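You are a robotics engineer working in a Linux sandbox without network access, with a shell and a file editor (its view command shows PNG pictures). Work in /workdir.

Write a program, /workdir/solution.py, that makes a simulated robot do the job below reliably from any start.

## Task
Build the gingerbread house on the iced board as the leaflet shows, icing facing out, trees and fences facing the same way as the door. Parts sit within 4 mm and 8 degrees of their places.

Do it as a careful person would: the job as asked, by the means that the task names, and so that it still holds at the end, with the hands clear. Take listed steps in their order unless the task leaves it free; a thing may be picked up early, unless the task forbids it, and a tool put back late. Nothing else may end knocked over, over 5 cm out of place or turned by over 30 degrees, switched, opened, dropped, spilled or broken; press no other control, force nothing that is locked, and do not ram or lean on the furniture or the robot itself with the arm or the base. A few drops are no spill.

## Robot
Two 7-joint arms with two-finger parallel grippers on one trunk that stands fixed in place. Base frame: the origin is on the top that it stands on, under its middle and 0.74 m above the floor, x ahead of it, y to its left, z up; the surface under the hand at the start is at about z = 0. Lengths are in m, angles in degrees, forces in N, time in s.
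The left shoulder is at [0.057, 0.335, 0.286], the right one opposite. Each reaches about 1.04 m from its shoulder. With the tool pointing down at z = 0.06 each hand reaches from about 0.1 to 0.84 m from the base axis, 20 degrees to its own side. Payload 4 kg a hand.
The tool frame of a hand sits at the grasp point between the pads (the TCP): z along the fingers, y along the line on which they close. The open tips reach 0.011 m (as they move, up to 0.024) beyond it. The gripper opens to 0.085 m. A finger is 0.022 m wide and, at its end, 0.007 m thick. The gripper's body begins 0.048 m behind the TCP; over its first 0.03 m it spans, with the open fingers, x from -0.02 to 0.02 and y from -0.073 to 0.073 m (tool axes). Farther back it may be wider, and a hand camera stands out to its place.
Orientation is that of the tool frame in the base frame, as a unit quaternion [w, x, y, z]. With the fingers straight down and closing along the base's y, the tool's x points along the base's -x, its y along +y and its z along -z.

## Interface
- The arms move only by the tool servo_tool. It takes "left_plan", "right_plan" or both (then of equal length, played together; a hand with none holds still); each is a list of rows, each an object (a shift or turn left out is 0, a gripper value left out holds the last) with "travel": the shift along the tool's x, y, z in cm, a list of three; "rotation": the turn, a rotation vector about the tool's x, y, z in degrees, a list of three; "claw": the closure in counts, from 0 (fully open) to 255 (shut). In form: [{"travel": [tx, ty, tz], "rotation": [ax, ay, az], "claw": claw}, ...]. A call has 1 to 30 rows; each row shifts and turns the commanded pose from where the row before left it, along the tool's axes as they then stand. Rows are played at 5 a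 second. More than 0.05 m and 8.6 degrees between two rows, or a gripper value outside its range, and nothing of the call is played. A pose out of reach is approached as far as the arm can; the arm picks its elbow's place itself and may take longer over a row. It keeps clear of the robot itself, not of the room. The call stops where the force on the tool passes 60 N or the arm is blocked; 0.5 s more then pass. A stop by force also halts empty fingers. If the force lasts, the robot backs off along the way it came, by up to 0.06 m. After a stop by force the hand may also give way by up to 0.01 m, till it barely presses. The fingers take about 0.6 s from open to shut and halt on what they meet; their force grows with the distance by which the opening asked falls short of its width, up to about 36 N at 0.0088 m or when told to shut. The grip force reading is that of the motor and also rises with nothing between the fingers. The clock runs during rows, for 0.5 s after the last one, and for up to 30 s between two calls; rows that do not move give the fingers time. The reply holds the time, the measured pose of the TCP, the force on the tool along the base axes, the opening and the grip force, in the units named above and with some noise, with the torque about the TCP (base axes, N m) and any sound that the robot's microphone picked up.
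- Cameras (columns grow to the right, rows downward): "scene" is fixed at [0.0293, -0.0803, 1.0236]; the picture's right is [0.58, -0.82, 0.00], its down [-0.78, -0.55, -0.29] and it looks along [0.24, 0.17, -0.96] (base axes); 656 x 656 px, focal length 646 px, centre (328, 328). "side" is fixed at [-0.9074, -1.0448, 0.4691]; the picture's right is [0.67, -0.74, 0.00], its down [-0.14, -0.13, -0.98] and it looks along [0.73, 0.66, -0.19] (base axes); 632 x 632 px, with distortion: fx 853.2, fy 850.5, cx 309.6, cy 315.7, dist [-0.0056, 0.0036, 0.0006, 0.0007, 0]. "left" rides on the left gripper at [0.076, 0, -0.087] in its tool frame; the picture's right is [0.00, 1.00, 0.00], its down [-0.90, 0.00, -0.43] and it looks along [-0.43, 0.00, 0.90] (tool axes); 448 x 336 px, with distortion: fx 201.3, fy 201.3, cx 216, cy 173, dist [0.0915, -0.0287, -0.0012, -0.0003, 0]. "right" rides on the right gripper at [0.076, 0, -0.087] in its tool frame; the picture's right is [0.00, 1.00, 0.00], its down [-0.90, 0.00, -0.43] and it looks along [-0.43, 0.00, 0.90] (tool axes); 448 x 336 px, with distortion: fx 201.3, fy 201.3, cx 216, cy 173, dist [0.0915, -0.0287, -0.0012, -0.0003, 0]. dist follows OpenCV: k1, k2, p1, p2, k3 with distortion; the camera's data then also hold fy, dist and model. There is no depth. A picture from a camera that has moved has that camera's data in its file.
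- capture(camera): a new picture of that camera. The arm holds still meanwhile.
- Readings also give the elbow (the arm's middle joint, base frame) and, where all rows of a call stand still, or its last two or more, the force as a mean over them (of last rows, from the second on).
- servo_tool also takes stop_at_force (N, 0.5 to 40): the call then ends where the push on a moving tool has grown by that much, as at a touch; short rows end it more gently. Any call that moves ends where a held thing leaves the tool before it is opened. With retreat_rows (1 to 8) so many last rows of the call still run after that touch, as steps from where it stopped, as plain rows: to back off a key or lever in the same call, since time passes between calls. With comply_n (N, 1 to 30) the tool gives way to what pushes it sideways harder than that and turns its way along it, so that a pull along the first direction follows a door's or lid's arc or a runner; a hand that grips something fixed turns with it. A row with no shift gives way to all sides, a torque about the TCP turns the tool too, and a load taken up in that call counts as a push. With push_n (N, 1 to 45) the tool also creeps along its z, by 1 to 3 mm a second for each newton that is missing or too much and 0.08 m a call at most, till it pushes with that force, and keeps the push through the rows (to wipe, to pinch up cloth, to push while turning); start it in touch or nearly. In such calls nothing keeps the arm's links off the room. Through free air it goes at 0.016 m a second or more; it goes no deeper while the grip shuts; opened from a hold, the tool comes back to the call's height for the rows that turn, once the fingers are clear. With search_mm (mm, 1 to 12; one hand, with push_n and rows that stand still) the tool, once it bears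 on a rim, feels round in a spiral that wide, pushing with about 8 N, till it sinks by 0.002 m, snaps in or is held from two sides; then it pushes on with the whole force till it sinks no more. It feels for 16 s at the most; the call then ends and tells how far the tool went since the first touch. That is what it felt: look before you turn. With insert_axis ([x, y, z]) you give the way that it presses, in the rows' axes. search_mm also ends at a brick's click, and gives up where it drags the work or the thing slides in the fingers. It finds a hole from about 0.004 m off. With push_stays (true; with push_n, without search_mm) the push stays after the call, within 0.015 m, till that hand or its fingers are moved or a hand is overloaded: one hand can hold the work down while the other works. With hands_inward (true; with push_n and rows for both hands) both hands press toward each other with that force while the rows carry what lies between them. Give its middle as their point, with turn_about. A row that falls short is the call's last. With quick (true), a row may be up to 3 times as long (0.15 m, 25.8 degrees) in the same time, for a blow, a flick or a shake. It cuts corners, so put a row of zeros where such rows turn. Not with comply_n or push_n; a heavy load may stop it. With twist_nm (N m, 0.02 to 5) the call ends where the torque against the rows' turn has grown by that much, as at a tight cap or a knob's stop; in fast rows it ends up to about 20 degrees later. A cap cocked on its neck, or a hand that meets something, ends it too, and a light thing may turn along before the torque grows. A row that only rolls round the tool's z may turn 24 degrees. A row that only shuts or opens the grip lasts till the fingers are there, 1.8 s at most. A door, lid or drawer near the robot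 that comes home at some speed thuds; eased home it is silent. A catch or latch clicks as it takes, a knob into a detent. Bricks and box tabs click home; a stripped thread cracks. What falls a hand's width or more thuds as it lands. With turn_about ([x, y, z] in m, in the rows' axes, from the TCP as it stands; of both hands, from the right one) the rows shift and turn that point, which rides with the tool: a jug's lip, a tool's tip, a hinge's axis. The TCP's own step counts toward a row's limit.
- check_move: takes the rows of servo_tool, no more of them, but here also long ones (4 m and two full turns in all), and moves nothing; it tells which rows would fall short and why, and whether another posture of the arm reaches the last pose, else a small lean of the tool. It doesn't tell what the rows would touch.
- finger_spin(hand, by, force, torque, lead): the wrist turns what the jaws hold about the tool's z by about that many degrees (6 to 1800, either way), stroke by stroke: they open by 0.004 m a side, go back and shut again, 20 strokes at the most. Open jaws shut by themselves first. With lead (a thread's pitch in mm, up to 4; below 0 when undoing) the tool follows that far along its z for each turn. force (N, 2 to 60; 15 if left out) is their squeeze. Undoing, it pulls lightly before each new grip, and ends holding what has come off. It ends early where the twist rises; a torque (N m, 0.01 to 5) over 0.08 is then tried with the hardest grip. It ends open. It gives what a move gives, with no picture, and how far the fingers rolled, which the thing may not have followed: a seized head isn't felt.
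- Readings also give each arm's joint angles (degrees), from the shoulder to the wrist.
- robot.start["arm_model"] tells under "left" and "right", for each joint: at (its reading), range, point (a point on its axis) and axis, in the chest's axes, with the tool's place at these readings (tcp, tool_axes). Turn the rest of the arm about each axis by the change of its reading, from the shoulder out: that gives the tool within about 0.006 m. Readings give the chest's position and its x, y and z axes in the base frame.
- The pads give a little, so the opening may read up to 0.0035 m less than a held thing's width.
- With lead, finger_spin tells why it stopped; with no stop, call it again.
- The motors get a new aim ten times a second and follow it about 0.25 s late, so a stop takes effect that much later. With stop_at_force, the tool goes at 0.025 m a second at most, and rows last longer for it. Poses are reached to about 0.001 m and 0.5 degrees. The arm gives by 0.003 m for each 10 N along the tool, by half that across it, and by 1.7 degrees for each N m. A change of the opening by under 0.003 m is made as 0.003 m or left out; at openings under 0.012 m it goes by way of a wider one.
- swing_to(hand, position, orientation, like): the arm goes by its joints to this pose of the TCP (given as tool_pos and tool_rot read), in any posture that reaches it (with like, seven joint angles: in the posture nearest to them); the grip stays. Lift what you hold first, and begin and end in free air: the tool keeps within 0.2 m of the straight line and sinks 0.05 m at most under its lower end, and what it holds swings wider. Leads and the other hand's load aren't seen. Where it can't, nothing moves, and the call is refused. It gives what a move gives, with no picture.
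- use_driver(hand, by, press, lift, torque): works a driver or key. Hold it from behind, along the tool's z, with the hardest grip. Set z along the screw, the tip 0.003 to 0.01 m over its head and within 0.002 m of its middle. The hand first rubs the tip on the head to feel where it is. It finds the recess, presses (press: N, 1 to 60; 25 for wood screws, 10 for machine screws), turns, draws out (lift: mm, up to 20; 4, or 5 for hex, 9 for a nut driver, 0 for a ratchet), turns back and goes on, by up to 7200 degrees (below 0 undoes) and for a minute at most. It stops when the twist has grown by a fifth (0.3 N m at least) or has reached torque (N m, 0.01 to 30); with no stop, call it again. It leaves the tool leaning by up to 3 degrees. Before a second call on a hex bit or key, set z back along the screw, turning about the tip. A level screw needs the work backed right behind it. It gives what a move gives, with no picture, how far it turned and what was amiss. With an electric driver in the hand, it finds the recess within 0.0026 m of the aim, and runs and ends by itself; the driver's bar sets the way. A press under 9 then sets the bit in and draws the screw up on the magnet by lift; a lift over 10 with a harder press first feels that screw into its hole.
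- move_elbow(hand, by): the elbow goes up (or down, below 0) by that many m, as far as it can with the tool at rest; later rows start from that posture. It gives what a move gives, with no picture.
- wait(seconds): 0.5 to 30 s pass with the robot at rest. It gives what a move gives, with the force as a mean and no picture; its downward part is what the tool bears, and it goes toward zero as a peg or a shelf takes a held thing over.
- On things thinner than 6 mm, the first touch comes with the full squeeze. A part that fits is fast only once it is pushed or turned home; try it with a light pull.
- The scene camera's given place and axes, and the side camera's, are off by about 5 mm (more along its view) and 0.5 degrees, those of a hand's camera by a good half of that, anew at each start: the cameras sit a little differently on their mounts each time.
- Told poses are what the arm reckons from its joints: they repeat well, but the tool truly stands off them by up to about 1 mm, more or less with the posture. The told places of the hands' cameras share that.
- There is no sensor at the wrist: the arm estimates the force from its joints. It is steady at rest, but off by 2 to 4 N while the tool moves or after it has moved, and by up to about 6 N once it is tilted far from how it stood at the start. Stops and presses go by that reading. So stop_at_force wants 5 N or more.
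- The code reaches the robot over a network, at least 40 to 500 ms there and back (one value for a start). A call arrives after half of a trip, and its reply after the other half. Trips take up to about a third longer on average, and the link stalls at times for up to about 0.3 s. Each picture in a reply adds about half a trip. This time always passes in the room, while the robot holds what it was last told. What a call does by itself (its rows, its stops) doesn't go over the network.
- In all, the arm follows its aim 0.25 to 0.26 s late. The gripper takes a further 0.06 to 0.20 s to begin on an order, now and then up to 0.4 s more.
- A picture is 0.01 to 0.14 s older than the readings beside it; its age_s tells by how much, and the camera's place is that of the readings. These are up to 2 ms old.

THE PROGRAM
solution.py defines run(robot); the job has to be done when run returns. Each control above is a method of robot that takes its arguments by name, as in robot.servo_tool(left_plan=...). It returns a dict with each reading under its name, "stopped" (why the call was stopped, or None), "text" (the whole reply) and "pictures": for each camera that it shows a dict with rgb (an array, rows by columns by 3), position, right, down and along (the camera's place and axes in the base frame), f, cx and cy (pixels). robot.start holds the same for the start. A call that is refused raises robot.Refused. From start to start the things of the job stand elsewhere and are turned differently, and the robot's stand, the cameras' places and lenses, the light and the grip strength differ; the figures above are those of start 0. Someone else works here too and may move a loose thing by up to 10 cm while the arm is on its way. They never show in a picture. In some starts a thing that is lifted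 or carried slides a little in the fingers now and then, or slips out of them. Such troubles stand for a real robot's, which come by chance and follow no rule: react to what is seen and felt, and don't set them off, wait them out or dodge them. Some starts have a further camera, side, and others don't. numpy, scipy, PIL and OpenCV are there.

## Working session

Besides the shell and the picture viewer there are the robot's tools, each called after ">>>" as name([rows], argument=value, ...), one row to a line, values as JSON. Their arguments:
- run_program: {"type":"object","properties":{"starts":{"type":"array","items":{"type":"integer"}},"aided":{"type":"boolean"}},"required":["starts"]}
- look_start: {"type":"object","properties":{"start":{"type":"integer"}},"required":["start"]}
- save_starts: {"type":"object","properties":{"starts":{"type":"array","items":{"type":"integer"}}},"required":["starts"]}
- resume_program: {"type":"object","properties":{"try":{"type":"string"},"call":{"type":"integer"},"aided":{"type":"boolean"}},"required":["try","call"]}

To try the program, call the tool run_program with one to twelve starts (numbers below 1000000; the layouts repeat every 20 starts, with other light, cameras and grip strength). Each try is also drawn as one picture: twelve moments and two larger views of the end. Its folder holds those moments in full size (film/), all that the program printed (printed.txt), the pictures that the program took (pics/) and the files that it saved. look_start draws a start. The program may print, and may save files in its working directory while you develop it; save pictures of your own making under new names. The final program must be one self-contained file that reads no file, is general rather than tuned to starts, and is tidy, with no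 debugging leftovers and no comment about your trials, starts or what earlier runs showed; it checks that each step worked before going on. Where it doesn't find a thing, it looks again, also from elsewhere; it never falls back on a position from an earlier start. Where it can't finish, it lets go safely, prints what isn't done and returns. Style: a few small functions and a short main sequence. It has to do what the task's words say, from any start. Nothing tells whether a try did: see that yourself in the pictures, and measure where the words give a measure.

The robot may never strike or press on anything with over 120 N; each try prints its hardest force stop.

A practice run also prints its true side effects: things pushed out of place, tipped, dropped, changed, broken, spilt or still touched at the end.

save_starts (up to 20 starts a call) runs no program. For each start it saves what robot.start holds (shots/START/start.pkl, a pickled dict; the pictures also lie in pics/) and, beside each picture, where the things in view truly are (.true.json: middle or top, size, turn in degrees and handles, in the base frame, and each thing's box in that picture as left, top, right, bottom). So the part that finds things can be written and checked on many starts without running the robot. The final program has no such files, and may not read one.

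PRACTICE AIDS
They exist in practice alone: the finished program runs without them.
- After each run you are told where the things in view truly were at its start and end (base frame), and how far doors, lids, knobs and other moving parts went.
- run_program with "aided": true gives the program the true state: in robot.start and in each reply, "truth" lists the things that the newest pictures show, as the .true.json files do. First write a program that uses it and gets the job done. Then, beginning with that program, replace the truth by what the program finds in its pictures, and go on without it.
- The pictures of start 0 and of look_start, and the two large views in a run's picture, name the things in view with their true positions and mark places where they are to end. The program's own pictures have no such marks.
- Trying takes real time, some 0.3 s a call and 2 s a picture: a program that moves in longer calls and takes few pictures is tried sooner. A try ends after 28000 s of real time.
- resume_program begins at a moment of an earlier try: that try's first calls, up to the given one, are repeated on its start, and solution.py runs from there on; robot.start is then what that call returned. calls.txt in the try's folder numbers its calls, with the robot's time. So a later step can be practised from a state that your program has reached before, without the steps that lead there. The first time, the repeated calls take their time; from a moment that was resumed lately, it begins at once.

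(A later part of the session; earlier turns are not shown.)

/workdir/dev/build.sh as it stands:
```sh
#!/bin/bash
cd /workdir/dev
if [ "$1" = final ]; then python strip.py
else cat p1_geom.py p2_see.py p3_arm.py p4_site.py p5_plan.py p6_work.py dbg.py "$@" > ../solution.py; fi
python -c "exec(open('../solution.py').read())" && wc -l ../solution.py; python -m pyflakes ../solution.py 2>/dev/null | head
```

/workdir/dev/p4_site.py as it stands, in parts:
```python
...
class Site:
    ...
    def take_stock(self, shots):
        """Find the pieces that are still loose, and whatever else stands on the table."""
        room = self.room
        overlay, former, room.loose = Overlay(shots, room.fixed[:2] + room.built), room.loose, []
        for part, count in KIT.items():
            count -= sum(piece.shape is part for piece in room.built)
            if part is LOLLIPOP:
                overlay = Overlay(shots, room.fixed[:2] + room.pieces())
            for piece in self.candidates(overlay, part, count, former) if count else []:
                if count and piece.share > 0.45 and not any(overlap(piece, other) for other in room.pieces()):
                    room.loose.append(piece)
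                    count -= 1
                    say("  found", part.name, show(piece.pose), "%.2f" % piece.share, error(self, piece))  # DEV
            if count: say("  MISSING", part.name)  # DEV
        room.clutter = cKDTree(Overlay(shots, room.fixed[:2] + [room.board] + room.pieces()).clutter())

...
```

```bash
cd /workdir/dev; sed -n 1,420p ../solution.py
```

```text
"""Build the gingerbread house on the iced board.

The cameras are trued up against the board, and the pieces are found by laying their known outlines on the pictures.
Then, in the leaflet's order, one hand takes each piece with a light grip and sets it in its seat while the other
hand's camera watches. Each piece is measured before and after it is let go, and the whole house once more at the end.
"""
from contextlib import contextmanager
from dataclasses import dataclass
from functools import lru_cache
from itertools import islice, product

import cv2
import numpy as np
from scipy.ndimage import map_coordinates
from scipy.spatial import cKDTree
from scipy.spatial.transform import Rotation

MM = 0.001
UP = np.array([0.0, 0.0, 1.0])
inv = np.linalg.inv
norm = np.linalg.norm


# ---------------------------------------------------------------- poses

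def unit(v):
    return np.asarray(v, float) / (norm(v, axis=-1, keepdims=True) + 1e-12)


def frame(axes=np.eye(3), origin=(0, 0, 0)):
    T = np.eye(4)
    T[:3, :3], T[:3, 3] = axes, origin
    return T


def shift(x=0.0, y=0.0, z=0.0):
    return frame(origin=(x, y, z))


def turn(axis, degrees):
    return frame(Rotation.from_euler(axis, degrees, degrees=True).as_matrix())


def motion(twist):
    """The pose that a shift and a rotation vector stand for."""
    return frame(Rotation.from_rotvec(twist[3:]).as_matrix(), twist[:3])


def twist_of(T):
    return np.r_[T[:3, 3], Rotation.from_matrix(T[:3, :3]).as_rotvec()]


def adjoint(T):
    R = T[:3, :3]
    return np.block([[R, np.cross(T[:3, 3], R.T).T], [np.zeros((3, 3)), R]])


def carry(T, points):
    return np.asarray(points) @ T[:3, :3].T + T[:3, 3]


def apart(A, B):
    """Distance (m) and angle (degrees) between two poses."""
    d = twist_of(inv(A) @ B)
    return norm(d[:3]), np.degrees(norm(d[3:]))


def spread(mm, degrees):
    """Six standard deviations of a pose."""
    return np.r_[np.broadcast_to(mm, 3) * MM, np.radians(np.broadcast_to(degrees, 3))]


DOWN = turn("y", 180)
LYING = turn("x", 90)


# ---------------------------------------------------------------- shapes

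def rectangle(x0, x1, z0, z1):
    return [(x0, z0), (x1, z0), (x1, z1), (x0, z1)]


def circle(radius, x=0, z=0):
    angles = np.radians(np.arange(0, 360, 30))
    return np.c_[x + radius * np.cos(angles), z + radius * np.sin(angles)]


def mirrored(right_half):
    return right_half + [(-x, z) for x, z in right_half[::-1] if x]


class Prism:
    """An outline (x, z in mm, anticlockwise) drawn out along y, with rounded edges."""

    def __init__(self, outline, thickness, colour=None, radius=0.6, place=np.eye(4)):
        self.colour, self.radius, self.place = colour, radius * MM, place
        outline = np.array(outline, float) * MM
        along = unit(np.roll(outline, -1, 0) - outline)
        self.normals = np.c_[along[:, 1], -along[:, 0]]
        before = np.roll(self.normals, 1, 0)
        mitre = (self.normals + before) / (1 + (self.normals * before).sum(1, keepdims=True))
        self.core = outline - self.radius * mitre
        self.half = thickness * MM / 2 - self.radius
        self.corners = carry(place, [[(x, y, z) for x, z in outline] for y in np.array([-0.5, 0.5]) * thickness * MM])

    def edges(self, step):
        """Rows of point, direction and the two normals that meet there, along all convex edges."""
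        rows, y = [], np.array([0.0, 1.0, 0.0])
        core, normals = np.insert(self.core, 1, 0, 1), np.insert(self.normals, 1, 0, 1)
        for i, (a, b) in enumerate(zip(core, np.roll(core, -1, 0))):
            lines = [(a + s * self.half * y, b + s * self.half * y, normals[i], s * y) for s in (-1, 1)]
            if np.cross(normals[i], normals[i - 1])[1] > 0:
                lines.append((a - self.half * y, a + self.half * y, normals[i - 1], normals[i]))
            for p, q, first, second in lines:
                n = int(np.ceil(norm(q - p) / step))
                rows += [(p + (q - p) * (k + 0.5) / n, unit(q - p), first, second) for k in range(n)]
        rows = np.array(rows) @ self.place[:3, :3].T
        rows[:, 0] += self.place[:3, 3]
        return rows

    def distance(self, points):
        """Signed distance of points from the surface."""
        p = carry(inv(self.place), points)
        side = np.roll(self.core, -1, 0) - self.core
        w = p[:, None, ::2] - self.core
        t = np.clip((w * side).sum(2) / (side * side).sum(1), 0, 1)
        across = norm(w - t[..., None] * side, axis=2).min(1)
        spans = (w[..., 1] >= 0) != (w[..., 1] >= side[:, 1])
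        left = (side[:, 0] * w[..., 1] > side[:, 1] * w[..., 0]) == (side[:, 1] > 0)
        across[(spans & left).sum(1) % 2 == 1] *= -1
        d = np.c_[across, abs(p[:, 1]) - self.half]
        return norm(d.clip(0), axis=1) + d.max(1).clip(max=0) - self.radius


class Shape:
    def __init__(self, *prisms, step=2.5):
        self.prisms = prisms
        edges = [p.edges(step * MM) for p in prisms]
        self.edges = np.concatenate(edges)
        self.radii = np.concatenate([[p.radius] * len(e) for p, e in zip(prisms, edges)])
        self.colours = np.concatenate([[p.colour] * len(e) for p, e in zip(prisms, edges)])
        self.outward = unit(self.edges[:, 2] + self.edges[:, 3])
        self.skin = self.edges[:, 0] + self.radii[:, None] * self.outward
        self.low, self.high = self.skin.min(0), self.skin.max(0)
        self.middle, self.colour = (self.low + self.high) / 2, prisms[0].colour

    def distance(self, points):
        return np.min([p.distance(points) for p in self.prisms], axis=0)

    def filling(self, step, depth=0.0):
        """A grid of points that lie at least this deep inside."""
        counts = np.round((self.high - self.low) / step).clip(1).astype(int)
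        grid = self.low + (np.indices(counts).reshape(3, -1).T + 0.5) / counts * (self.high - self.low)
        return grid[self.distance(grid) < -depth]

    def probes(self, count=70):
        """Pairs of points just inside and just outside, and the colour inside."""
        pick = np.random.default_rng(0).permutation(len(self.skin))[:count]
        skin, out = self.skin[pick], self.outward[pick]
        return skin - 3.5 * MM * out, skin + 6 * MM * out, self.colours[pick]

    def rim(self, eye):
        """The outline as seen from eye: points, outward normals and colours."""
        point, along, first, second = self.edges.transpose(1, 0, 2)
        sight = unit(point - eye)
        on = ((first * sight).sum(1) > 0) != ((second * sight).sum(1) > 0)
        out = unit(np.cross(sight, along))
        out *= np.sign((out * (first + second)).sum(1))[:, None]
        return (point + self.radii[:, None] * out)[on], out[on], along[on], self.colours[on]


class Sheet(Shape):
    """A white thing that is known by the edges in one of its faces: rows of point, outward normal and direction."""

    def __init__(self, prism, marks, margin):
        super().__init__(prism, step=20)
        self.marks, self.margin = np.array(marks).transpose(1, 0, 2), margin * MM

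    def rim(self, eye):
        return (*self.marks, np.full(self.marks.shape[1], "white"))

    def probes(self, count=110):
        points, out, _ = self.marks[:, np.random.default_rng(0).permutation(self.marks.shape[1])[:count]]
        return points - self.margin * out, points + self.margin * out, np.full(len(points), "white")


def border(x, y, width, depth, sign, step=4):
    """Marks round a rectangle (mm) that is white inside (sign 1) or outside (sign -1)."""
    rows = []
    for out in np.array([(1, 0, 0), (-1, 0, 0), (0, 1, 0), (0, -1, 0)]):
        along = out[[1, 0, 2]]
        reach, length = abs(out) @ (width, depth, 0) / 2, abs(along) @ (width, depth, 0) / 2
        for t in np.linspace(2 - length, length - 2, int(2 * length / step) + 1):
            rows.append((((x, y, 0) + out * reach + along * t) * MM, out * sign, along))
    return rows


def iced_board():
    """The origin is the middle of its top, and the fences stand at -y."""
    cuts = [(0, 35, 90.6, 97.6), (26, -52, 6.5, 6.5), (-66, -52, 19, 7.6), (66, -52, 19, 7.6),
            (-52, -94, 61, 7.6), (52, -94, 61, 7.6)]
    marks = border(0, 0, 196, 224, 1) + border(0, 35, 75.4, 82.4, 1) + [m for cut in cuts for m in border(*cut, -1)]
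    return Sheet(Prism(rectangle(-98, 98, -18, 0), 224, "white"), marks, 4.2)


def leaflet():
    """The origin is the middle of its lower edge, and it leans toward +x."""
    lean = turn("y", -60.5)[:3, :3]
    marks = [np.array(m) @ lean.T for m in border(152, 0, 304, 420, 1, 8) if m[0][0] < 0.2]
    return Sheet(Prism([(0, 0), (193, 0), (150, 265)], 420, "white"), marks, 8)


class Hold:
    """An upright tool pose at a place for the pads, the width there, and the tool's leans about its closing axis.

    The finger tips stay above floor. Lengths are given in mm, and the place is that on the piece posed as in rest.
    """

    def __init__(self, place, width, leans, floor=-1000, cost=0.0, heading=0, rest=np.eye(4)):
        self.pose = inv(rest) @ shift(*np.array(place) * MM) @ turn("z", heading) @ DOWN
        self.width, self.leans, self.floor, self.cost = width * MM, leans, floor * MM, cost


def both_ways(*leans):
    return tuple(sorted({0, *leans, *(-lean for lean in leans)}))


class Part(Shape):
    """A kind of piece, with its origin under its middle and z up as it stands in the house.

    makeshifts: holds that only serve to lay it elsewhere; sunk: how deep (mm) it sits in the board; rest: how it
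    stands or lies at first.
    """

    def __init__(self, name, prisms, holds, makeshifts=(), sunk=0, rest=np.eye(4)):
        super().__init__(*prisms)
        self.name, self.holds, self.makeshifts, self.rest = name, holds, list(makeshifts), rest
        self.sunk, self.flat = sunk * MM, len(prisms) == 1 and sunk > 0


class Plate(Part):
    """A flat biscuit that stands in a rack, with its icing toward -y."""

    def __init__(self, name, right_half, places, colour="brown"):
        holds = [Hold((x, 0, z), 7, both_ways(8, 16, 30), 15, 0.3 * rank) for rank, (x, z) in enumerate(places)]
        super().__init__(name, [Prism(mirrored(right_half), 7, colour)], holds, sunk=12, rest=shift(z=6 * MM))


def gumdrop(x, colour):
    return Prism(np.r_[circle(9, x, 15)[:7], circle(9, x, 9)[6:], [(x + 9, 9)]], 18, colour, 8.6)


class Lollipop(Part):
    """A ball on a stick. The stick is as pale as the board, so its edges are known by any contrast."""
    ball = 57 * MM * UP

    def __init__(self):
        rest = shift(z=11 * MM) @ turn("y", 82) @ shift(z=-57 * MM)
        prisms = [Prism(circle(11, 0, 57), 22, "red", 10.5), Prism(circle(3), 47, "white", 0.3, shift(z=23.5 * MM) @ LYING)]
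        ball = Hold((0, 0, 11), 22, both_ways(10, 22, 29, 37, 44, 52, 59, 66), rest=rest)
        stick = [Hold((-x, 0, 10 - x / 7), 6, both_ways(10, 20, 35), cost=x / 19, rest=rest) for x in (28, 39, 50)]
        ends = [Hold((-23, -lean / 10, 7), 68, [lean], cost=3, heading=90, rest=rest) for lean in both_ways(10, 20, 30)]
        askew = [Hold((0, 0, 11), 22, both_ways(15, 30, 45), cost=2, heading=heading, rest=rest) for heading in (25, -25)]
        super().__init__("lollipop", prisms, [ball], stick + askew + ends, 12, rest)

    def probes(self):
        ring = np.insert(circle(MM), 0, 0, 1)
        stick, side = np.outer(np.linspace(4, 39, 8) * MM, UP), np.resize([(0, 9 * MM, 0), (0, -9 * MM, 0)], (8, 3))
        inside, outside = np.r_[self.ball + 6 * ring, stick], np.r_[self.ball + 17 * ring, stick + side]
        return inside, outside, np.repeat(["red", "white"], [len(ring), len(stick)])

    def rim(self, eye):
        centre = self.ball
        side = unit(np.cross(eye, UP))
        below = unit(np.cross(centre - eye, side))
        angles = np.radians(np.arange(40, 321, 14))[:, None]
        ball = np.cos(angles) * below * -np.sign(below[2]) + np.sin(angles) * side
        stick = [(z * MM * UP + 3 * MM * s * side, s * side, UP) for z in range(2, 44, 2) for s in (1, -1)]
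        end = unit(np.cross(side, UP)) * np.sign(np.cross(side, UP) @ eye) * np.sign(eye[2])
        tip = [(2.2 * MM * unit(end + t * side), -UP, np.cross(UP, unit(end + t * side))) for t in (-0.5, 0, 0.5)]
        rows = np.r_[np.stack([centre + 11 * MM * ball, ball, np.cross(ball, unit(centre - eye))], 1), stick, tip]
        return (*rows.transpose(1, 0, 2), np.where(np.arange(len(rows)) < len(ball), "red", "any"))


class Wall(Plate):
    """Between the gables its outline is brown on brown, so the bars of its two windows count as edges too."""

    def __init__(self):
        super().__init__("wall", [(41, 0), (41, 64)], [(0, 48)])
        x, z, steps = np.array([1.0, 0, 0]), UP, (-7, -5, -3, 3, 5, 7)
        self.bars = np.array([((np.array([middle, -3.8, 36]) + bar * across + step * along) * MM, across, along)
                              for middle in (-19.3, 19.3) for across, along, pitch in ((x, z, 10), (z, x, 11))
                              for bar in (-pitch, 0, pitch) for step in steps]).transpose(1, 0, 2)

    def rim(self, eye):
        outline = super().rim(eye)
        if unit(eye - self.middle)[1] > -0.55:
            return outline
        return [np.concatenate(pair) for pair in zip(outline, (*self.bars, np.full(self.bars.shape[1], "icing")))]


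GABLE = Plate("gable", [(45, 0), (45, 46), (56.5, 56.5), (61.3, 62.2), (56.6, 66.2), (52, 61), (0, 104.7)], [(0, 82)])
WALL = Wall()
TREE = Plate("tree", [(9, 0), (9, 18), (21, 18), (14, 35), (16, 35), (9, 51), (11, 51), (0, 70)], [(0, 48), (0, 56)], "green")
FENCE = Plate("fence", [(30, 0), (30, 33), (24, 38), (18, 33), (12, 38), (6, 33), (0, 38)],
              [(0, 28), (0, 34), (-12, 34), (12, 34)])
SLAB = Part("roof slab",
            [Prism(rectangle(-59, 59, 0, 7), 66, "brown"), gumdrop(-42, "yellow"), gumdrop(0, "red"), gumdrop(42, "yellow")],
            [Hold((0, 0, 4), 66, both_ways(15, 30, 45), 2.2)],
            [Hold((0, 0, 8), 17, both_ways(12, 24), 8.5, 2, heading) for heading in (0, 45, 90, 135)])
CHIMNEY = Part("chimney", [Prism([(0, 13), (16, 0), (16, 38), (-16, 38), (-16, 0)], 22, "red")],
               [Hold((0, 0, 27), 22, both_ways(15, 30, 45), 16), Hold((0, 0, 27), 32, both_ways(15, 30, 45), 16, 0.3, 90)])
LOLLIPOP = Lollipop()
BOARD = iced_board()
LEAFLET = leaflet()
WINDOW_WALL = Shape(Prism([(193, 0), (400, 0), (400, 1200), (150, 1200), (150, 280), (193, 280)], 3000), step=900)
UNSEEN = Shape(Prism([(-900, 0), (400, 0), (400, 280), (130, 280), (35, 115), (-900, 115)], 3000), step=900)
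POST = Shape(Prism(circle(58), 70, place=shift(z=0.035) @ LYING),
             Prism([(-110, 60), (78, 60), (78, 112), (10, 112), (-120, 900), (-170, 900)], 52), step=900)


def reach_of_tips(gap):
    """How far the finger tips stand beyond the TCP at this opening."""
    return np.sqrt(0.05715 ** 2 - (gap / 2 - 0.0049) ** 2) - 0.0332


@lru_cache(None)
def gripper(gap_mm):
    """Fingers, links and palm in the tool frame."""
    y, z = gap_mm / 2, reach_of_tips(gap_mm * MM) / MM
    finger = [(y, z), (y, z - 38), (y - 1, z - 56), (y + 28, z - 60), (y + 30, z - 47), (y + 13, z - 22),
              (y + 12, z - 7), (y + 7, z)]
    inner = [(y, z - 42), (5, -78), (21, -78), (y + 16, z - 42)]
    outer = [(y + 20, z - 52), (min(y + 28, 52), -96), (63, -100), (66, -84), (y + 32, z - 51)]
    prisms = [Prism(rectangle(-44, 44, -150, -70), 70, place=turn("z", 90))]
    for side in (90, -90):
        prisms += [Prism(outline, width, place=turn("z", side)) for outline, width in ((finger, 22), (inner, 39), (outer, 28))]
    shape = Shape(*prisms, step=7)
    shape.skin = np.r_[shape.skin, shape.filling(0.013)]
    shape.skin = shape.skin[shape.skin[:, 2] > -0.105]
    return shape


@dataclass(eq=False)
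class Body:
    """share: how much of its outline the pictures showed when it was found; step: the one that set it in the house."""
    shape: Shape
    pose: np.ndarray
    share: float = 0.7
    step: object = None

    @property
    def middle(self):
        return carry(self.pose, self.shape.middle)

    @property
    def bottom(self):
        return carry(self.pose, self.shape.skin)[:, 2].min()


# ---------------------------------------------------------------- pictures

SPHERE = unit(np.indices((3, 3, 3)).reshape(3, -1).T - 1)


def ramp(value, zero, one):
    return np.clip((value - zero) / (one - zero), 0, 1)


class Camera:
    """What has been learnt about one camera: the error of its told pose and its white."""

    def __init__(self, doubt):
        self.mount, self.doubt, self.white = np.eye(4), doubt, np.ones(3)


class Shot:
    """A picture, with the grippers (bodies) and arm links (balls) as they stood."""

    def __init__(self, data, camera, hands, balls):
        u, _, v = np.linalg.svd(np.column_stack([data["right"], data["down"], data["along"]]))
        self.told, self.camera, self.hands, self.balls = frame(u @ v, data["position"]), camera, hands, balls
        self.rgb = data["rgb"].astype(np.float32)
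        self.focal = np.array([data["f"], data.get("fy", data["f"])])
        self.centre = np.array([data["cx"], data["cy"]])
        self.dist = data.get("dist", np.zeros(5))
        self.nudge, self.maps = np.eye(4), {}

    @property
    def pose(self):
        return self.told @ self.camera.mount @ self.nudge

    def pixels(self, points, T=np.eye(4)):
        q = carry(inv(self.pose) @ T, points)
        x, y = np.moveaxis((q[..., :2] / q[..., 2:].clip(1e-3)).clip(-1.7, 1.7), -1, 0)
        k1, k2, p1, p2, k3 = self.dist
        r = x * x + y * y
        s = r.clip(max=2.5)
        g = 1 + s * (k1 + s * (k2 + s * k3))
        bent = np.stack([x * g + 2 * p1 * x * y + p2 * (r + 2 * x * x), y * g + p1 * (r + 2 * y * y) + 2 * p2 * x * y], -1)
        return bent * self.focal + self.centre

    def covered(self, bodies, margin=3):
        """Mask of the pixels that these bodies or the robot may cover."""
        mask = np.zeros(self.rgb.shape[:2], np.uint8)
        for body in list(bodies) + self.hands:
            for prism in body.shape.prisms:
                if carry(inv(self.pose) @ body.pose, prism.corners)[..., 2].max() > 0:
                    near, far = np.round(self.pixels(prism.corners, body.pose)).astype(np.int32)
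                    sides = np.stack([near, np.roll(near, 1, 0), np.roll(far, 1, 0), far], 1)
                    for face in (near, far, *sides):
                        cv2.fillPoly(mask, [face], 1)
        depth = carry(inv(self.pose), self.balls[:, :3])[:, 2]
        for ball in self.balls[depth > self.balls[:, 3]]:
            cv2.fillConvexPoly(mask, cv2.convexHull(self.pixels(ball[:3] + ball[3] * SPHERE).astype(np.int32)), 1)
        mask[:2], mask[-2:], mask[:, :2], mask[:, -2:] = 1, 1, 1, 1
        return cv2.dilate(mask, np.ones((2 * margin + 1,) * 2, np.uint8))

    def hiding(self, shape, T, bodies):
        """Per pixel: 1 where a shape's outline may be hidden or mistaken, 2 where a wall's icing may be hidden too."""
```

```bash
sleep 100; cat /tmp/a.txt
```

```text
088_start210 2 gabl 2/2 f0.00 roof 2/2 f0.00 wall 2/2 f0.00 fenc 2/2 f0.00 tree 2/2 f0.00 chim 1/1 f0.00 loll 1/1 f0.00
088_start210 1 gabl 2/2 f0.00 roof 2/2 f0.00 wall 2/2 f0.00 fenc 2/2 f0.00 tree 2/2 f0.00 chim 1/1 f0.00 loll 1/1 f0.00
088_start215 2 gabl 2/2 f0.19 roof 2/2 f0.00 wall 2/2 f0.00 fenc 2/2 f0.00 tree 2/2 f0.00 chim 1/1 f0.00 loll 1/1 f0.00
088_start215 1 gabl 2/2 f0.19 roof 2/2 f0.00 wall 2/2 f0.00 fenc 2/2 f0.00 tree 2/2 f0.00 chim 1/1 f0.00 loll 1/1 f0.00
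088_start216 2 gabl 2/2 f0.00 roof 2/2 f0.00 wall 2/2 f0.00 fenc 2/2 f0.00 tree 2/2 f0.00 chim 1/1 f0.00 loll 1/1 f0.00
088_start216 1 gabl 2/2 f0.00 roof 2/2 f0.00 wall 2/2 f0.00 fenc 2/2 f0.00 tree 2/2 f0.00 chim 1/1 f0.00 loll 1/1 f0.00
083_start197 2 gabl 2/2 f0.00 roof 2/2 f0.00 wall 2/2 f0.00 fenc 2/2 f0.00 tree 2/2 f0.00 chim 1/1 f0.00 loll 1/1 f0.00
083_start197 1 gabl 2/2 f0.00 roof 2/2 f0.00 wall 2/2 f0.00 fenc 2/2 f0.00 tree 2/2 f0.00 chim 1/1 f0.00 loll 1/1 f0.00
087_start218 2 gabl 2/2 f0.38 roof 2/2 f0.00 wall 2/2 f0.29 fenc 2/2 f0.00 tree 2/2 f0.00 chim 1/1 f0.00 loll 1/1 f0.00
087_start218 1 gabl 2/2 f0.38 roof 2/2 f0.00 wall 2/2 f0.29 fenc 2/2 f0.00 tree 2/2 f0.00 chim 1/1 f0.00 loll 1/1 f0.00
083_start199 2 gabl 2/2 f0.00 roof 2/2 f0.00 wall 2/2 f0.00 fenc 2/2 f0.00 tree 2/2 f0.00 chim 1/1 f0.00 loll 1/1 f0.00
083_start199 1 gabl 2/2 f0.00 roof 2/2 f0.00 wall 2/2 f0.00 fenc 2/2 f0.00 tree 2/2 f0.00 chim 1/1 f0.00 loll 1/1 f0.00
083_start206 2 gabl 2/2 f0.13 roof 2/2 f0.00 wall 2/2 f0.00 fenc 2/2 f0.00 tree 2/2 f0.00 chim 1/1 f0.00 loll 1/1 f0.00
083_start206 1 gabl 2/2 f0.13 roof 2/2 f0.00 wall 2/2 f0.00 fenc 2/2 f0.00 tree 2/2 f0.00 chim 1/1 f0.00 loll 1/1 f0.00
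087_start207 2 gabl 2/2 f0.00 roof 2/2 f0.00 wall 2/2 f0.00 fenc 2/2 f0.00 tree 2/2 f0.00 chim 1/1 f0.00 loll 1/1 f0.00
087_start207 1 gabl 2/2 f0.00 roof 2/2 f0.00 wall 2/2 f0.00 fenc 2/2 f0.00 tree 2/2 f0.00 chim 1/1 f0.00 loll 1/1 f0.00
```

```bash
cd /workdir/dev; sed -i 's/Overlay(shots, room.fixed\[:2\] + room.built), room.loose/Overlay(shots, [room.post] + room.built), room.loose/' p4_site.py; ./build.sh final; python unused.py; diff final_v9.py ../solution.py; cp ../solution.py final_v10.py; mkdir -p old/089; cp p?_*.py old/089/; awk '{ if (length>130) print FILENAME": "FNR }' ../solution.py; sed -n 420,900p ../solution.py
```

```text
2001 ../solution.py
long plans 29
unused def run
unused local rim eye
attrs set, never read []
undefined []
2001 lines; over 130: 0 over 120: 38 max 130
1324c1324
<         overlay, former, room.loose = Overlay(shots, room.fixed[:2] + room.built), room.loose, []
---
>         overlay, former, room.loose = Overlay(shots, [room.post] + room.built), room.loose, []
        """Per pixel: 1 where a shape's outline may be hidden or mistaken, 2 where a wall's icing may be hidden too."""
        eye = self.pose[:3, 3]
        reach = norm(carry(T, shape.skin) - eye, axis=1).max()
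        alike = ("red", "green") if shape is LOLLIPOP else (shape.colour,)
        mask = self.covered([b for b in bodies if b.shape.colour in alike or norm(b.middle - eye) < reach])
        return mask + self.covered([b for b in bodies if carry(inv(T), b.middle)[1] < 0], 2) if shape is WALL else mask

    def likeness(self, colour):
        """How much each pixel looks like a colour, 0 to 1."""
        if not self.maps:
            rgb = cv2.GaussianBlur(self.rgb, (0, 0), 0.6) / self.camera.white.astype(np.float32)
            r, g, b = np.log(rgb + 5).transpose(2, 0, 1)
            u, v = r - g, b - g
            self.maps = {
                "brown": ramp(u, 0.27, 0.42) * ramp(u + v, 0.48, 0.34) * ramp(u + v, -0.3, -0.12),
                "red": ramp(u, 0.32, 0.5) * ramp(u + 1.5 * v, 0.08, 0.26),
                "green": ramp(u, -0.08, -0.28) * ramp(v, -0.1, -0.3),
                "yellow": ramp(u + v, -0.35, -0.6) * ramp(u, -0.05, 0.08),
                "white": rgb.min(2) / np.percentile(rgb.min(2), 98),
                "wood": ramp(u, 0.04, 0.09) * ramp(u, 0.36, 0.28) * ramp(v, -0.03, -0.08) * ramp(v, -0.5, -0.4),
            }
        return self.maps[colour]

    def bare(self):
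        """How much each pixel looks like the bare table."""
        r, g, b = np.log(cv2.GaussianBlur(self.rgb, (0, 0), 1.2) + 5).transpose(2, 0, 1)
        wood = (self.likeness("wood") > 0.9) & (self.likeness("white") < 0.6) & (self.covered([]) == 0)
        if wood.sum() < 500:
            return self.likeness("wood").astype(np.float32)
        off = np.hypot(r - g - np.median((r - g)[wood]), b - g - np.median((b - g)[wood]))
        return (ramp(off, 0.075, 0.05) * (g < np.median(g[wood]) + 0.45)).astype(np.float32)

    def filled(self, colour):
        """The likeness with the thin lines of icing closed."""
        image = self.likeness(colour).astype(np.float32)
        if colour in ("brown", "green", "red"):
            return cv2.morphologyEx(image, cv2.MORPH_CLOSE, np.ones((5, 5), np.uint8))
        return image.clip(max=1)


def sample(image, pixels, order=1):
    return map_coordinates(image, np.moveaxis(pixels[..., ::-1], -1, 0), order=order, mode="nearest")


def find_edges(shot, colour, pixels, normals, reach):
    """Where each normal leaves the colour, in pixels from its start, and whether it clearly does."""
    steps = np.arange(-reach - 2.5, reach + 2.6, 0.5)
    line = pixels[:, None] + steps[:, None] * normals[:, None]
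    if colour == "any":
        profile = np.stack([np.log(sample(shot.rgb[..., c], line) + 5) for c in range(3)], -1)
    else:
        profile = sample(shot.likeness(colour), line)
    three = (profile[:, :-2] + profile[:, 1:-1] + profile[:, 2:]) / 3
    fall, sharp, steps = three[:, :-6] - three[:, 6:], profile[:, 3:-5] - profile[:, 5:-3], steps[4:-4]
    if colour == "any":
        fall, sharp = np.sqrt(norm(fall, axis=2)), np.sqrt(norm(sharp, axis=2))
    best = np.argmax((fall + 0.5 * sharp) * (1 - 0.3 * abs(steps) / reach), axis=1)
    clear = fall[np.arange(len(best)), best] > (0.15 if colour == "white" else 0.4)
    offset = steps[best]
    for _ in range(2):
        line = pixels[:, None] + (offset[:, None] + np.linspace(-2, 2, 9))[..., None] * normals[:, None]
        rgb = np.stack([sample(shot.rgb[..., c], line) for c in range(3)], -1)
        contrast = rgb[:, 0] - rgb[:, -1]
        share = ((rgb - rgb[:, -1:]) * contrast[:, None]).sum(2) / ((contrast ** 2).sum(1)[:, None] + 1)
        offset = offset + (share[:, 1:-1].sum(1) / 2 - 1.75).clip(-0.8, 0.8)
    return offset, clear


def find_icing(shot, pixels, normals, reach):
    """Where each normal crosses a line of icing, in pixels from its start, and whether it clearly does."""
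    steps = np.arange(-reach - 2, reach + 2.1, 0.5)
    profile = sample(shot.rgb[..., 2], pixels[:, None] + steps[:, None] * normals[:, None]) + 5
    windows = np.lib.stride_tricks.sliding_window_view(profile, 9, axis=1)
    ridge = np.log(windows[..., 3:6].mean(2) / windows[..., [0, -1]].max(2))
    rows, best = np.arange(len(pixels)), np.argmax(ridge * (1 - 0.3 * abs(steps[4:-4]) / reach), axis=1)
    mass = (windows[rows, best] - windows[rows, best][:, [0, -1]].max(1, keepdims=True)).clip(1e-3)
    return steps[4:-4][best] + mass @ np.linspace(-2, 2, 9) / mass.sum(1), ridge[rows, best] > 0.25


def visible_rim(shot, shape, T, mask, floor):
    """Of the outline that nothing hides: pixels, normals, colours, how far a twist moves each along its normal, and
    how much each counts, which is little on an edge that is seen end on."""
    eye = carry(inv(T), shot.pose[:3, 3])
    points, out, along, colours = shape.rim(eye)
    pixels = shot.pixels(points, T)
    tangent = unit(shot.pixels(points + 1e-4 * along, T) - pixels)
    normals = tangent[:, ::-1] * [1, -1]
    normals *= np.sign(((shot.pixels(points + 1e-4 * out, T) - pixels) * normals).sum(1))[:, None]
    slope = np.stack([((shot.pixels(points + 1e-5 * e, T) - pixels) * normals).sum(1) for e in np.eye(3)], 1) / 1e-5
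    worth = ramp(norm(np.cross(along, unit(points - eye)), axis=1), 0.1, 0.6)
    free = (sample(mask, pixels, 0) <= (colours == "icing")) & (carry(T, points)[:, 2] > floor)
    return pixels[free], normals[free], colours[free], np.c_[slope, np.cross(points, slope)][free], worth[free]


def equations(jacobian, colours, offset, weight):
    """Normal equations for a small motion, allowing for the whole outline looking a little swollen or shrunk."""
    rows = np.c_[jacobian, colours != "icing", offset]
    sums = rows.T * weight @ rows
    sums -= np.outer(sums[6], sums[6]) / (sums[6, 6] + 0.4 ** -2)
    return sums[:6, :6], sums[:6, 7]


def measure(shot, shape, T, mask, reach, floor=-1.0):
    """Normal equations for moving the shape onto its edges, and counts of edges met and due."""
    pixels, normals, colours, jacobian, worth = visible_rim(shot, shape, T, mask, floor)
    offset, clear = np.zeros(len(pixels)), np.zeros(len(pixels), bool)
    for colour in set(colours):
        own = colours == colour
        lines = pixels[own], normals[own], reach
        offset[own], clear[own] = find_icing(shot, *lines) if colour == "icing" else find_edges(shot, colour, *lines)
    weight = worth * clear / (1 + (offset / (0.3 * reach)) ** 2) / (0.5 * reach) ** 2
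    return *equations(jacobian, colours, offset, weight), worth[clear & (abs(offset) < 1.2)].sum(), worth.sum()


def loosened(hessian, gradient, shot, T, slack):
    """The same equations, allowing for the camera's pose being a little off in this shot."""
    to_shape = adjoint(inv(T) @ shot.pose)
    damp = inv(np.eye(6) + hessian @ to_shape @ np.diag(slack ** 2) @ to_shape.T)
    return damp @ hessian, damp @ gradient


SLACK = spread(0.3, 0.06)


def prior_for(shape, sigma):
    to_centre = adjoint(shift(*-shape.middle))
    return to_centre.T @ np.diag(sigma ** -2.0) @ to_centre


@dataclass
class Match:
    """A fitted pose, with the numbers of outline points that meet an edge and that are in view."""
    pose: np.ndarray = None
    met: float = 0
    due: float = 0

    @property
    def share(self):
        return self.met / max(self.due, 12)

    @property
    def evidence(self):
        return self.met - 0.5 * (self.due - self.met)


def fit(shots, shape, guess, sigma, bodies=(), reaches=(6, 4, 3, 2, 1.5, 1.5), floor=-1.0, slack=SLACK):
    """The pose near a guess (sigma: in the shape's axes) that lays the outline on the pictures' edges."""
    masks = [shot.hiding(shape, guess, bodies) for shot in shots]
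    T, prior = guess, prior_for(shape, sigma)
    for reach in reaches:
        hessian, gradient, met, due = prior.copy(), prior @ twist_of(inv(T) @ guess), 0, 0
        for shot, mask in zip(shots, masks):
            h, g, m, d = measure(shot, shape, T, mask, reach, floor)
            h, g = loosened(h, g, shot, T, slack)
            hessian, gradient, met, due = hessian + h, gradient + g, met + m, due + d
        T = T @ motion(np.linalg.solve(hessian, gradient))
    return Match(T, met, due)


def best_fit(shots, shape, guesses, sigma, bodies=(), **options):
    """The best match from several first guesses."""
    fits = [fit(shots, shape, T, sigma, bodies, **options) for T in guesses]
    return max(fits, key=lambda found: found.evidence, default=Match())


def insight(shot, shape, T, room):
    """How much a picture would tell about the pose of a shape on the board, as a normal matrix."""
    *_, colours, jacobian, worth = visible_rim(shot, shape, T, shot.hiding(shape, T, room.pieces()), room.icing)
    return equations(jacobian, colours, np.zeros(len(colours)), worth)[0]


def face_colours(shot, piece, bodies):
    """Of the face that a flat piece shows: whether it is the -y one, whether it is iced, and whether it has a red door."""
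    eye = carry(inv(piece.pose), shot.pose[:3, 3])
    points = piece.shape.filling(2 * MM, 2.4 * MM) * [1, 0, 1] + [0, np.sign(eye[1]) * 3.5 * MM, 0]
    pixels = shot.pixels(points, piece.pose)
    nearer = [b for b in bodies if carry(inv(piece.pose), b.middle)[1] * np.sign(eye[1]) > 0.01]
    free = (sample(shot.covered(nearer, 1), pixels, 0) == 0) & (points[:, 2] > piece.shape.sunk + 3 * MM)
    door = free & (abs(points[:, 0]) < 8 * MM) & (abs(points[:, 2] - 31 * MM) < 9 * MM)
    icing = (sample(shot.likeness(piece.shape.colour), pixels[free]) < 0.6).sum() / max(free.sum(), 1)
    red = (sample(shot.likeness("red"), pixels[door]) > 0.5).sum() / max(door.sum(), 1)
    return eye[1] < 0, icing, red


def calibrate(shots, board):
    """Adjust the cameras' mounts and the board's pose to all these pictures of the board."""
    cameras = list(dict.fromkeys(shot.camera for shot in shots))
    masks, guess = [shot.covered([]) for shot in shots], board
    prior = np.concatenate([spread([20, 20, 0.7], [0.1, 0.1, 5])] + [c.doubt for c in cameras]) ** -2.0
    for reach in (9, 7, 5, 3, 2, 1.5, 1.5):
        drift = np.concatenate([twist_of(inv(board) @ guess)] + [-twist_of(c.mount) for c in cameras])
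        hessian, gradient = np.diag(prior), prior * drift
        for shot, mask in zip(shots, masks):
            h, g = loosened(*measure(shot, BOARD, board, mask, reach)[:2], shot, board, SLACK)
            link, k = np.eye(6, len(prior)), 6 + 6 * cameras.index(shot.camera)
            link[:, k:k + 6] = -adjoint(inv(board) @ shot.pose)
            hessian, gradient = hessian + link.T @ h @ link, gradient + link.T @ g
        steps = np.linalg.solve(hessian, gradient).reshape(-1, 6)
        board = board @ motion(steps[0])
        for camera, step in zip(cameras, steps[1:]):
            camera.mount = camera.mount @ motion(step)
    return board


def balance_white(shots, board):
    """Take each camera's white from the board."""
    for camera in {shot.camera for shot in shots}:
        colours = []
        for shot in (shot for shot in shots if shot.camera is camera):
            pixels = shot.pixels(BOARD.probes()[0], board)
            pixels = pixels[sample(shot.covered([]), pixels, 0) == 0]
            colours.append(np.column_stack([sample(shot.rgb[..., c], pixels) for c in range(3)]))
            shot.maps = {}
        colours = np.concatenate(colours)
        if len(colours) > 20:
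            camera.white = np.median(colours, axis=0) / np.median(colours[:, 1])


CELL = 3 * MM
TABLE = np.stack(np.meshgrid(np.arange(-0.2, 0.85, CELL), np.arange(-0.8, 0.8, CELL), indexing="ij"), -1)


class Overlay:
    """Several pictures laid over each other on level planes above the table."""

    def __init__(self, shots, bodies=()):
        self.shots, self.layers = shots, {}
        self.clear = [1.0 - shot.covered(bodies, 1).astype(np.float32) for shot in shots]

    def votes(self, images, z):
        """Per cell at this height: the sum of the images over the views that see it, and their number."""
        total, count = 0, 0
        coarse, cells = np.insert(TABLE[::4, ::4], 2, z, axis=-1), np.indices(TABLE.shape[:2], np.float32)[::-1] / 4
        for shot, image, clear in zip(self.shots, images, self.clear):
            pixels = cv2.remap(shot.pixels(coarse).astype(np.float32), *cells, cv2.INTER_LINEAR, borderMode=cv2.BORDER_REPLICATE)
            seen = cv2.remap(clear, pixels, None, cv2.INTER_NEAREST)
            total, count = total + seen * cv2.remap(image, pixels, None, cv2.INTER_LINEAR), count + seen
        return total, count

    def layer(self, colour, z):
        key = colour, round(z / 0.006) * 0.006
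        if key not in self.layers:
            total, count = self.votes([shot.filled(colour) for shot in self.shots], key[1])
            self.layers[key] = (total / count.clip(min(1.5, len(self.shots)))) ** 2
        return self.layers[key]

    def whiteness(self, points):
        """The share of these points' sightings in which they look white."""
        white = [sample(shot.likeness("white"), shot.pixels(points))[sample(clear, shot.pixels(points), 0) > 0]
                 for shot, clear in zip(self.shots, self.clear)]
        return ramp(np.concatenate(white), 0.4, 0.6).sum() / max(sum(map(len, white)), 1)

    def clutter(self):
        """Points up to a hand's height at which most of the views do not see the bare table."""
        images, points, standing = [shot.bare() for shot in self.shots], [], True
        for z in np.arange(0.006, 0.11, 0.012):
            total, count = self.votes(images, z)
            standing = standing & (total < 0.4 * count)
            solid = cv2.morphologyEx(standing.astype(np.uint8), cv2.MORPH_OPEN, np.ones((4, 4), np.uint8))[::2, ::2] > 0
            points.append(np.insert(TABLE[::2, ::2][solid], 2, z, 1))
        return np.concatenate(points)

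    def search(self, shape, rest, count, floor=0.0, angles=np.arange(0, 360, 5), where=True):
        """The likeliest poses of a shape that lies as in rest, at any place and heading."""
        inside, outside, colours = shape.probes()
        centre = carry(rest, shape.middle) * [1, 1, 0]
        inside, outside = carry(rest, inside) - centre, carry(rest, outside) - centre
        keep = inside[:, 2] > floor
        inside, outside, colours = inside[keep], outside[keep], colours[keep]
        core = np.argmin(norm(inside[:, :2], axis=1) + (colours != shape.colour))
        near = np.ones((2 * int(norm(inside[core, :2]) / CELL) + 1,) * 2, np.uint8)
        likely = (cv2.dilate(self.layer(colours[core], inside[core, 2]), near) > 0.3) & where
        likely[:50], likely[-40:], likely[:, :50], likely[:, -50:] = 0, 0, 0, 0
        if likely.sum() > 12000:
            likely[::2], likely[:, ::2] = 0, 0
        cells = np.flatnonzero(likely)
        turns, score = np.array([turn("z", a)[:2, :3] for a in angles]), np.zeros((len(angles), len(cells)), np.float32)
        for points, weight in ((inside, 1.0), (outside, -1.0)):
            for point, colour in zip(points, colours):
                offsets = np.round(turns @ point / CELL).astype(int) @ [TABLE.shape[1], 1]
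                score += weight / len(points) * self.layer(colour, max(point[2], 0)).take(cells + offsets[:, None], mode="clip")
        places, found = TABLE.reshape(-1, 2)[cells], []
        while len(found) < count and score.size and score.max() > 0.05:
            a, c = np.unravel_index(score.argmax(), score.shape)
            found.append(shift(*places[c]) @ turn("z", angles[a]) @ shift(*-centre) @ rest)
            period = 360 if shape in (BOARD, LOLLIPOP) else 180
            alike = abs((angles - angles[a] + period / 2) % period - period / 2) < 25
            score[np.ix_(alike, norm(places - places[c], axis=1) < 0.02)] = 0
            score[:, norm(places - places[c], axis=1) < 0.05] *= 0.8 if shape is LOLLIPOP else 1
        return found


# ---------------------------------------------------------------- arms

class Trouble(Exception):
    """A step did not go as it should."""


LENS = frame(np.column_stack([[0, 1, 0], unit([-0.902, 0, -0.431]), unit([-0.431, 0, 0.902])]), (0.076, 0, -0.087))
HAND_BALLS = np.array([(0.084, 0, -0.103, 0.03), (0.06, 0, -0.12, 0.025), (-0.04, 0, -0.11, 0.028), (0, 0, -0.12, 0.046),
                       (0.055, 0.025, -0.165, 0.032), (0.055, -0.025, -0.165, 0.032)])
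OPEN = 0.085


def between(A, B, count):
    """Poses along the straight line from A to B."""
    spin = twist_of(inv(A) @ B)[3:]
    return np.array([frame(A[:3, :3] @ Rotation.from_rotvec(spin * t).as_matrix(), A[:3, 3] + t * (B - A)[:3, 3])
                     for t in np.arange(1, count + 1) / count])


def viewpoint(target, distance, heading, tilt, roll):
    """The tool pose whose camera looks at a point toward a heading, tilted from straight down."""
    sight = turn("z", heading) @ turn("y", -tilt) @ DOWN @ turn("z", 90 + roll) @ shift(z=-distance)
    return shift(*target) @ sight @ turn("x", -13) @ inv(LENS)


class Kinematics:
    def __init__(self, model, chest):
        self.at, self.limits = np.array(model["at"]), np.array(model["range"])
        self.points, self.axes = np.array(model["point"]) + chest, unit(model["axis"])
        self.tool = frame(np.array(model["tool_axes"]).T, model["tcp"] + chest)
        self.repertoire = self.low_postures(300000)

    def low_postures(self, count):
        """Of so many postures drawn at random, the easy ones that have the camera low over the table, with its poses."""
        draw = np.random.default_rng(0)
        q = draw.uniform([-70, -20, 0, 15, 0, 0, -165], [105, 85, 0, 142, 0, 0, 165], (count, 7))
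        q[:, [2, 4, 5]] = draw.normal(0, [25, 45, 40], (count, 3))
        q[:, 5] += 180 - q[:, 1] - q[:, 3]
        lenses = np.concatenate([self.chain(some)[2] for some in np.array_split(q, 30)]) @ LENS
        keep = (abs(lenses[:, 2, 3] - 0.2) < 0.12) & (self.slack(q).min(1) > 10)
        return q[keep], lenses[keep]

    def chain(self, q):
        """The joints' places and axes and the tool's pose, for rows of joint angles."""
        R, t, points, axes = np.tile(np.eye(3), (len(q), 1, 1)), np.zeros((len(q), 3)), [], []
        for point, axis, angle in zip(self.points, self.axes, np.radians(q - self.at).T[..., None, None]):
            points.append(R @ point + t)
            axes.append(R @ axis)
            K = np.cross(axis, np.eye(3)).T
            R = R @ (np.eye(3) + np.sin(angle) * K + (1 - np.cos(angle)) * (K @ K))
            t = points[-1] - R @ point
        tool = np.tile(np.eye(4), (len(q), 1, 1))
        tool[:, :3, :3], tool[:, :3, 3] = R, t
        return np.stack(points, 1), np.stack(axes, 1), tool @ self.tool

    def solve(self, goals, q, rounds=25):
        """Joint angles near q that reach the goals, and which of them do."""
        q = np.array(q, float)
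        for _ in range(rounds):
            points, axes, tool = self.chain(q)
            error = np.c_[(goals - tool)[:, :3, 3], 0.15 * np.cross(tool[:, :3, :3], goals[:, :3, :3], axis=1).sum(2)]
            J = np.concatenate([np.cross(axes, tool[:, None, :3, 3] - points), 0.3 * axes], 2)
            step = np.degrees(J @ np.linalg.solve(J.transpose(0, 2, 1) @ J + 1e-4 * np.eye(6), error[..., None]))[..., 0]
            q += step / (abs(step).max(1, keepdims=True) / 20).clip(1)
            q[:, 1::2] = q[:, 1::2].clip(*self.limits[1::2].T)
        return q, (norm(error, axis=1) < 0.5 * MM) & ((tool * goals)[:, :3, :3].sum((1, 2)) > 2)

    def slack(self, q):
        return np.minimum(q - self.limits[:, 0], self.limits[:, 1] - q)

    def strain(self, q):
        """How awkward postures are: near the joints' ends, twisted, or with a low elbow."""
        slack = self.slack(q)
        cost = (((35 - slack).clip(0) / 25) ** 2).sum(1) + 0.3 * ((q[:, [2, 4]] / 90) ** 2).sum(1)
        cost += ((0.55 - self.chain(q)[0][:, 3, 2]).clip(0) / 0.1) ** 2 + ((15 - q[:, 5]).clip(0) / 20) ** 2
        return np.where((slack > [8, 8, 8, 3, 8, 4, 10]).all(1), cost, np.inf)

    def postures(self, goals):
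        """For each goal the least awkward joint angles and their strain (infinite if out of reach)."""
        swivels = np.array([0, 25, -25, 55, -55, 90, -90])
        goals = np.repeat(goals, len(swivels), 0)
        swivel = np.resize(swivels, len(goals))
        wrist = goals[:, :3, 3] - 0.31 * goals[:, :3, 2] - self.points[1]
        q = np.tile([0.0, 25, 0, 100, 0, 60, 0], (len(goals), 1))
        q[:, 0] = np.degrees(np.arctan2(wrist[:, 1], wrist[:, 0])) * self.axes[0, 2] + 0.75 * swivel
        q[:, 2] = swivel
        _, axes, tool = self.chain(q)
        q[:, 6] = np.degrees(np.arctan2((np.cross(tool[:, :3, 0], goals[:, :3, 0]) * axes[:, 6]).sum(1),
                                        (tool[:, :3, 0] * goals[:, :3, 0]).sum(1)))
        q, reached = self.solve(goals, q)
        q = (q + 180) % 360 - 180
        strain = np.where(reached, self.strain(q), np.inf).reshape(-1, len(swivels))
        best = strain.argmin(1)
        return q[best + len(swivels) * np.arange(len(best))], strain.min(1)

    def balls(self, q):
        """Balls (x, y, z, radius) that enclose the upper arm, forearm and wrist."""
        points = self.chain(q)[0]
        parts = [np.insert(points[:, a] + t * (points[:, b] - points[:, a]), 3, radius, 1)
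                 for a, b, radius, n in ((1, 3, 0.06, 9), (3, 5, 0.052, 8), (5, 6, 0.048, 6))
                 for t in np.linspace(0, 1, n)]
        return np.stack(parts, 1)


def hand_balls(tools, gap):
    """Balls that enclose the whole hand, for each tool pose."""
    fingers = [(0, s * (gap / 2 + y), z, r) for s in (-1, 1) for y, z, r in ((0.004, 0.005, 0.02), (0.015, -0.045, 0.035))]
    balls = np.r_[HAND_BALLS, fingers]
    return np.array([np.c_[carry(T, balls[:, :3]), balls[:, 3]] for T in tools])


def load_balls(tools, load):
    """Small balls on a load (a body in the tool frame, or None), for each tool pose."""
    points = [carry(T @ load.pose, load.shape.skin[::5]) for T in tools] if load else [np.zeros((0, 3))]
    return np.insert(np.concatenate(points), 3, 0.002, 1)


def ball_gap(first, second):
    first, second = first.reshape(-1, 1, 4), second.reshape(1, -1, 4)
    return (norm(first[..., :3] - second[..., :3], axis=2) - first[..., 3] - second[..., 3]).min()


class Room:
    """Where everything is known to stand, and the grasps at which a hand met something (bumps).

    Travelling hands keep out of unseen, as loose things may be anywhere in it.
    """

    def __init__(self):
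        self.post, self.loose, self.built, self.bumps = Body(POST, np.eye(4)), [], [], []
        self.fixed, self.board, self.unseen, self.clutter = [self.post], None, None, None

    @property
    def icing(self):
        """The height under which a piece on the board can't be told from its slot."""
        return self.board.pose[2, 3] + 2 * MM

    def pieces(self, but=None):
        return [piece for piece in self.loose + self.built if piece is not but]

    def bodies(self, but=None):
        return [body for body in self.fixed + [self.board] if body] + self.pieces(but)

    @contextmanager
    def without(self, piece):
        lists = self.loose, self.built
        self.loose, self.built = [[p for p in pieces if p is not piece] for pieces in lists]
        yield
        self.loose, self.built = lists

    def build_in(self, piece, step):
        piece.step = step
        self.loose.remove(piece)
        self.built.append(piece)

    def move_board(self, pose):
        for piece in self.built:
            piece.pose = pose @ inv(self.board.pose) @ piece.pose
        self.board.pose = pose

    def bumps_near(self, grasp):
        return sum(norm((grasp - bump)[:3, 3]) < 0.015 and abs(grasp[:3, 1] @ bump[:3, 1]) > 0.9 for bump in self.bumps)

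    def off_clutter(self, balls):
        """Each ball's distance from the things that are seen but not known."""
        return self.clutter.query(balls[:, :3], distance_upper_bound=0.12)[0] - balls[:, 3] - 0.005

    def clearance(self, balls, travelling=False):
        """The least distance between these balls and anything in the room."""
        if travelling or self.clutter is None:
            return distance_from(self.bodies() + [self.unseen] * bool(self.unseen), balls)
        return min(distance_from(self.bodies(), balls), self.off_clutter(balls).min())


def distance_from(bodies, balls, table=True):
    """The least distance, up to 0.05 m, between balls and these bodies or the table."""
    least = min(0.05, (balls[:, 2] - balls[:, 3]).min() if table else 1)
    for body in bodies:
        local = carry(inv(body.pose), balls[:, :3])
        near = norm(np.maximum(body.shape.low - local, local - body.shape.high).clip(0), axis=1) - balls[:, 3] < least
        if near.any():
            least = min(least, (body.shape.distance(local[near]) - balls[near, 3]).min())
    return least


class Arm:
    def __init__(self, robot, side, room):
        self.robot, self.side, self.room = robot, side, room
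        self.kin = Kinematics(robot.start["arm_model"][side], np.array(robot.start["chest position"]))
```

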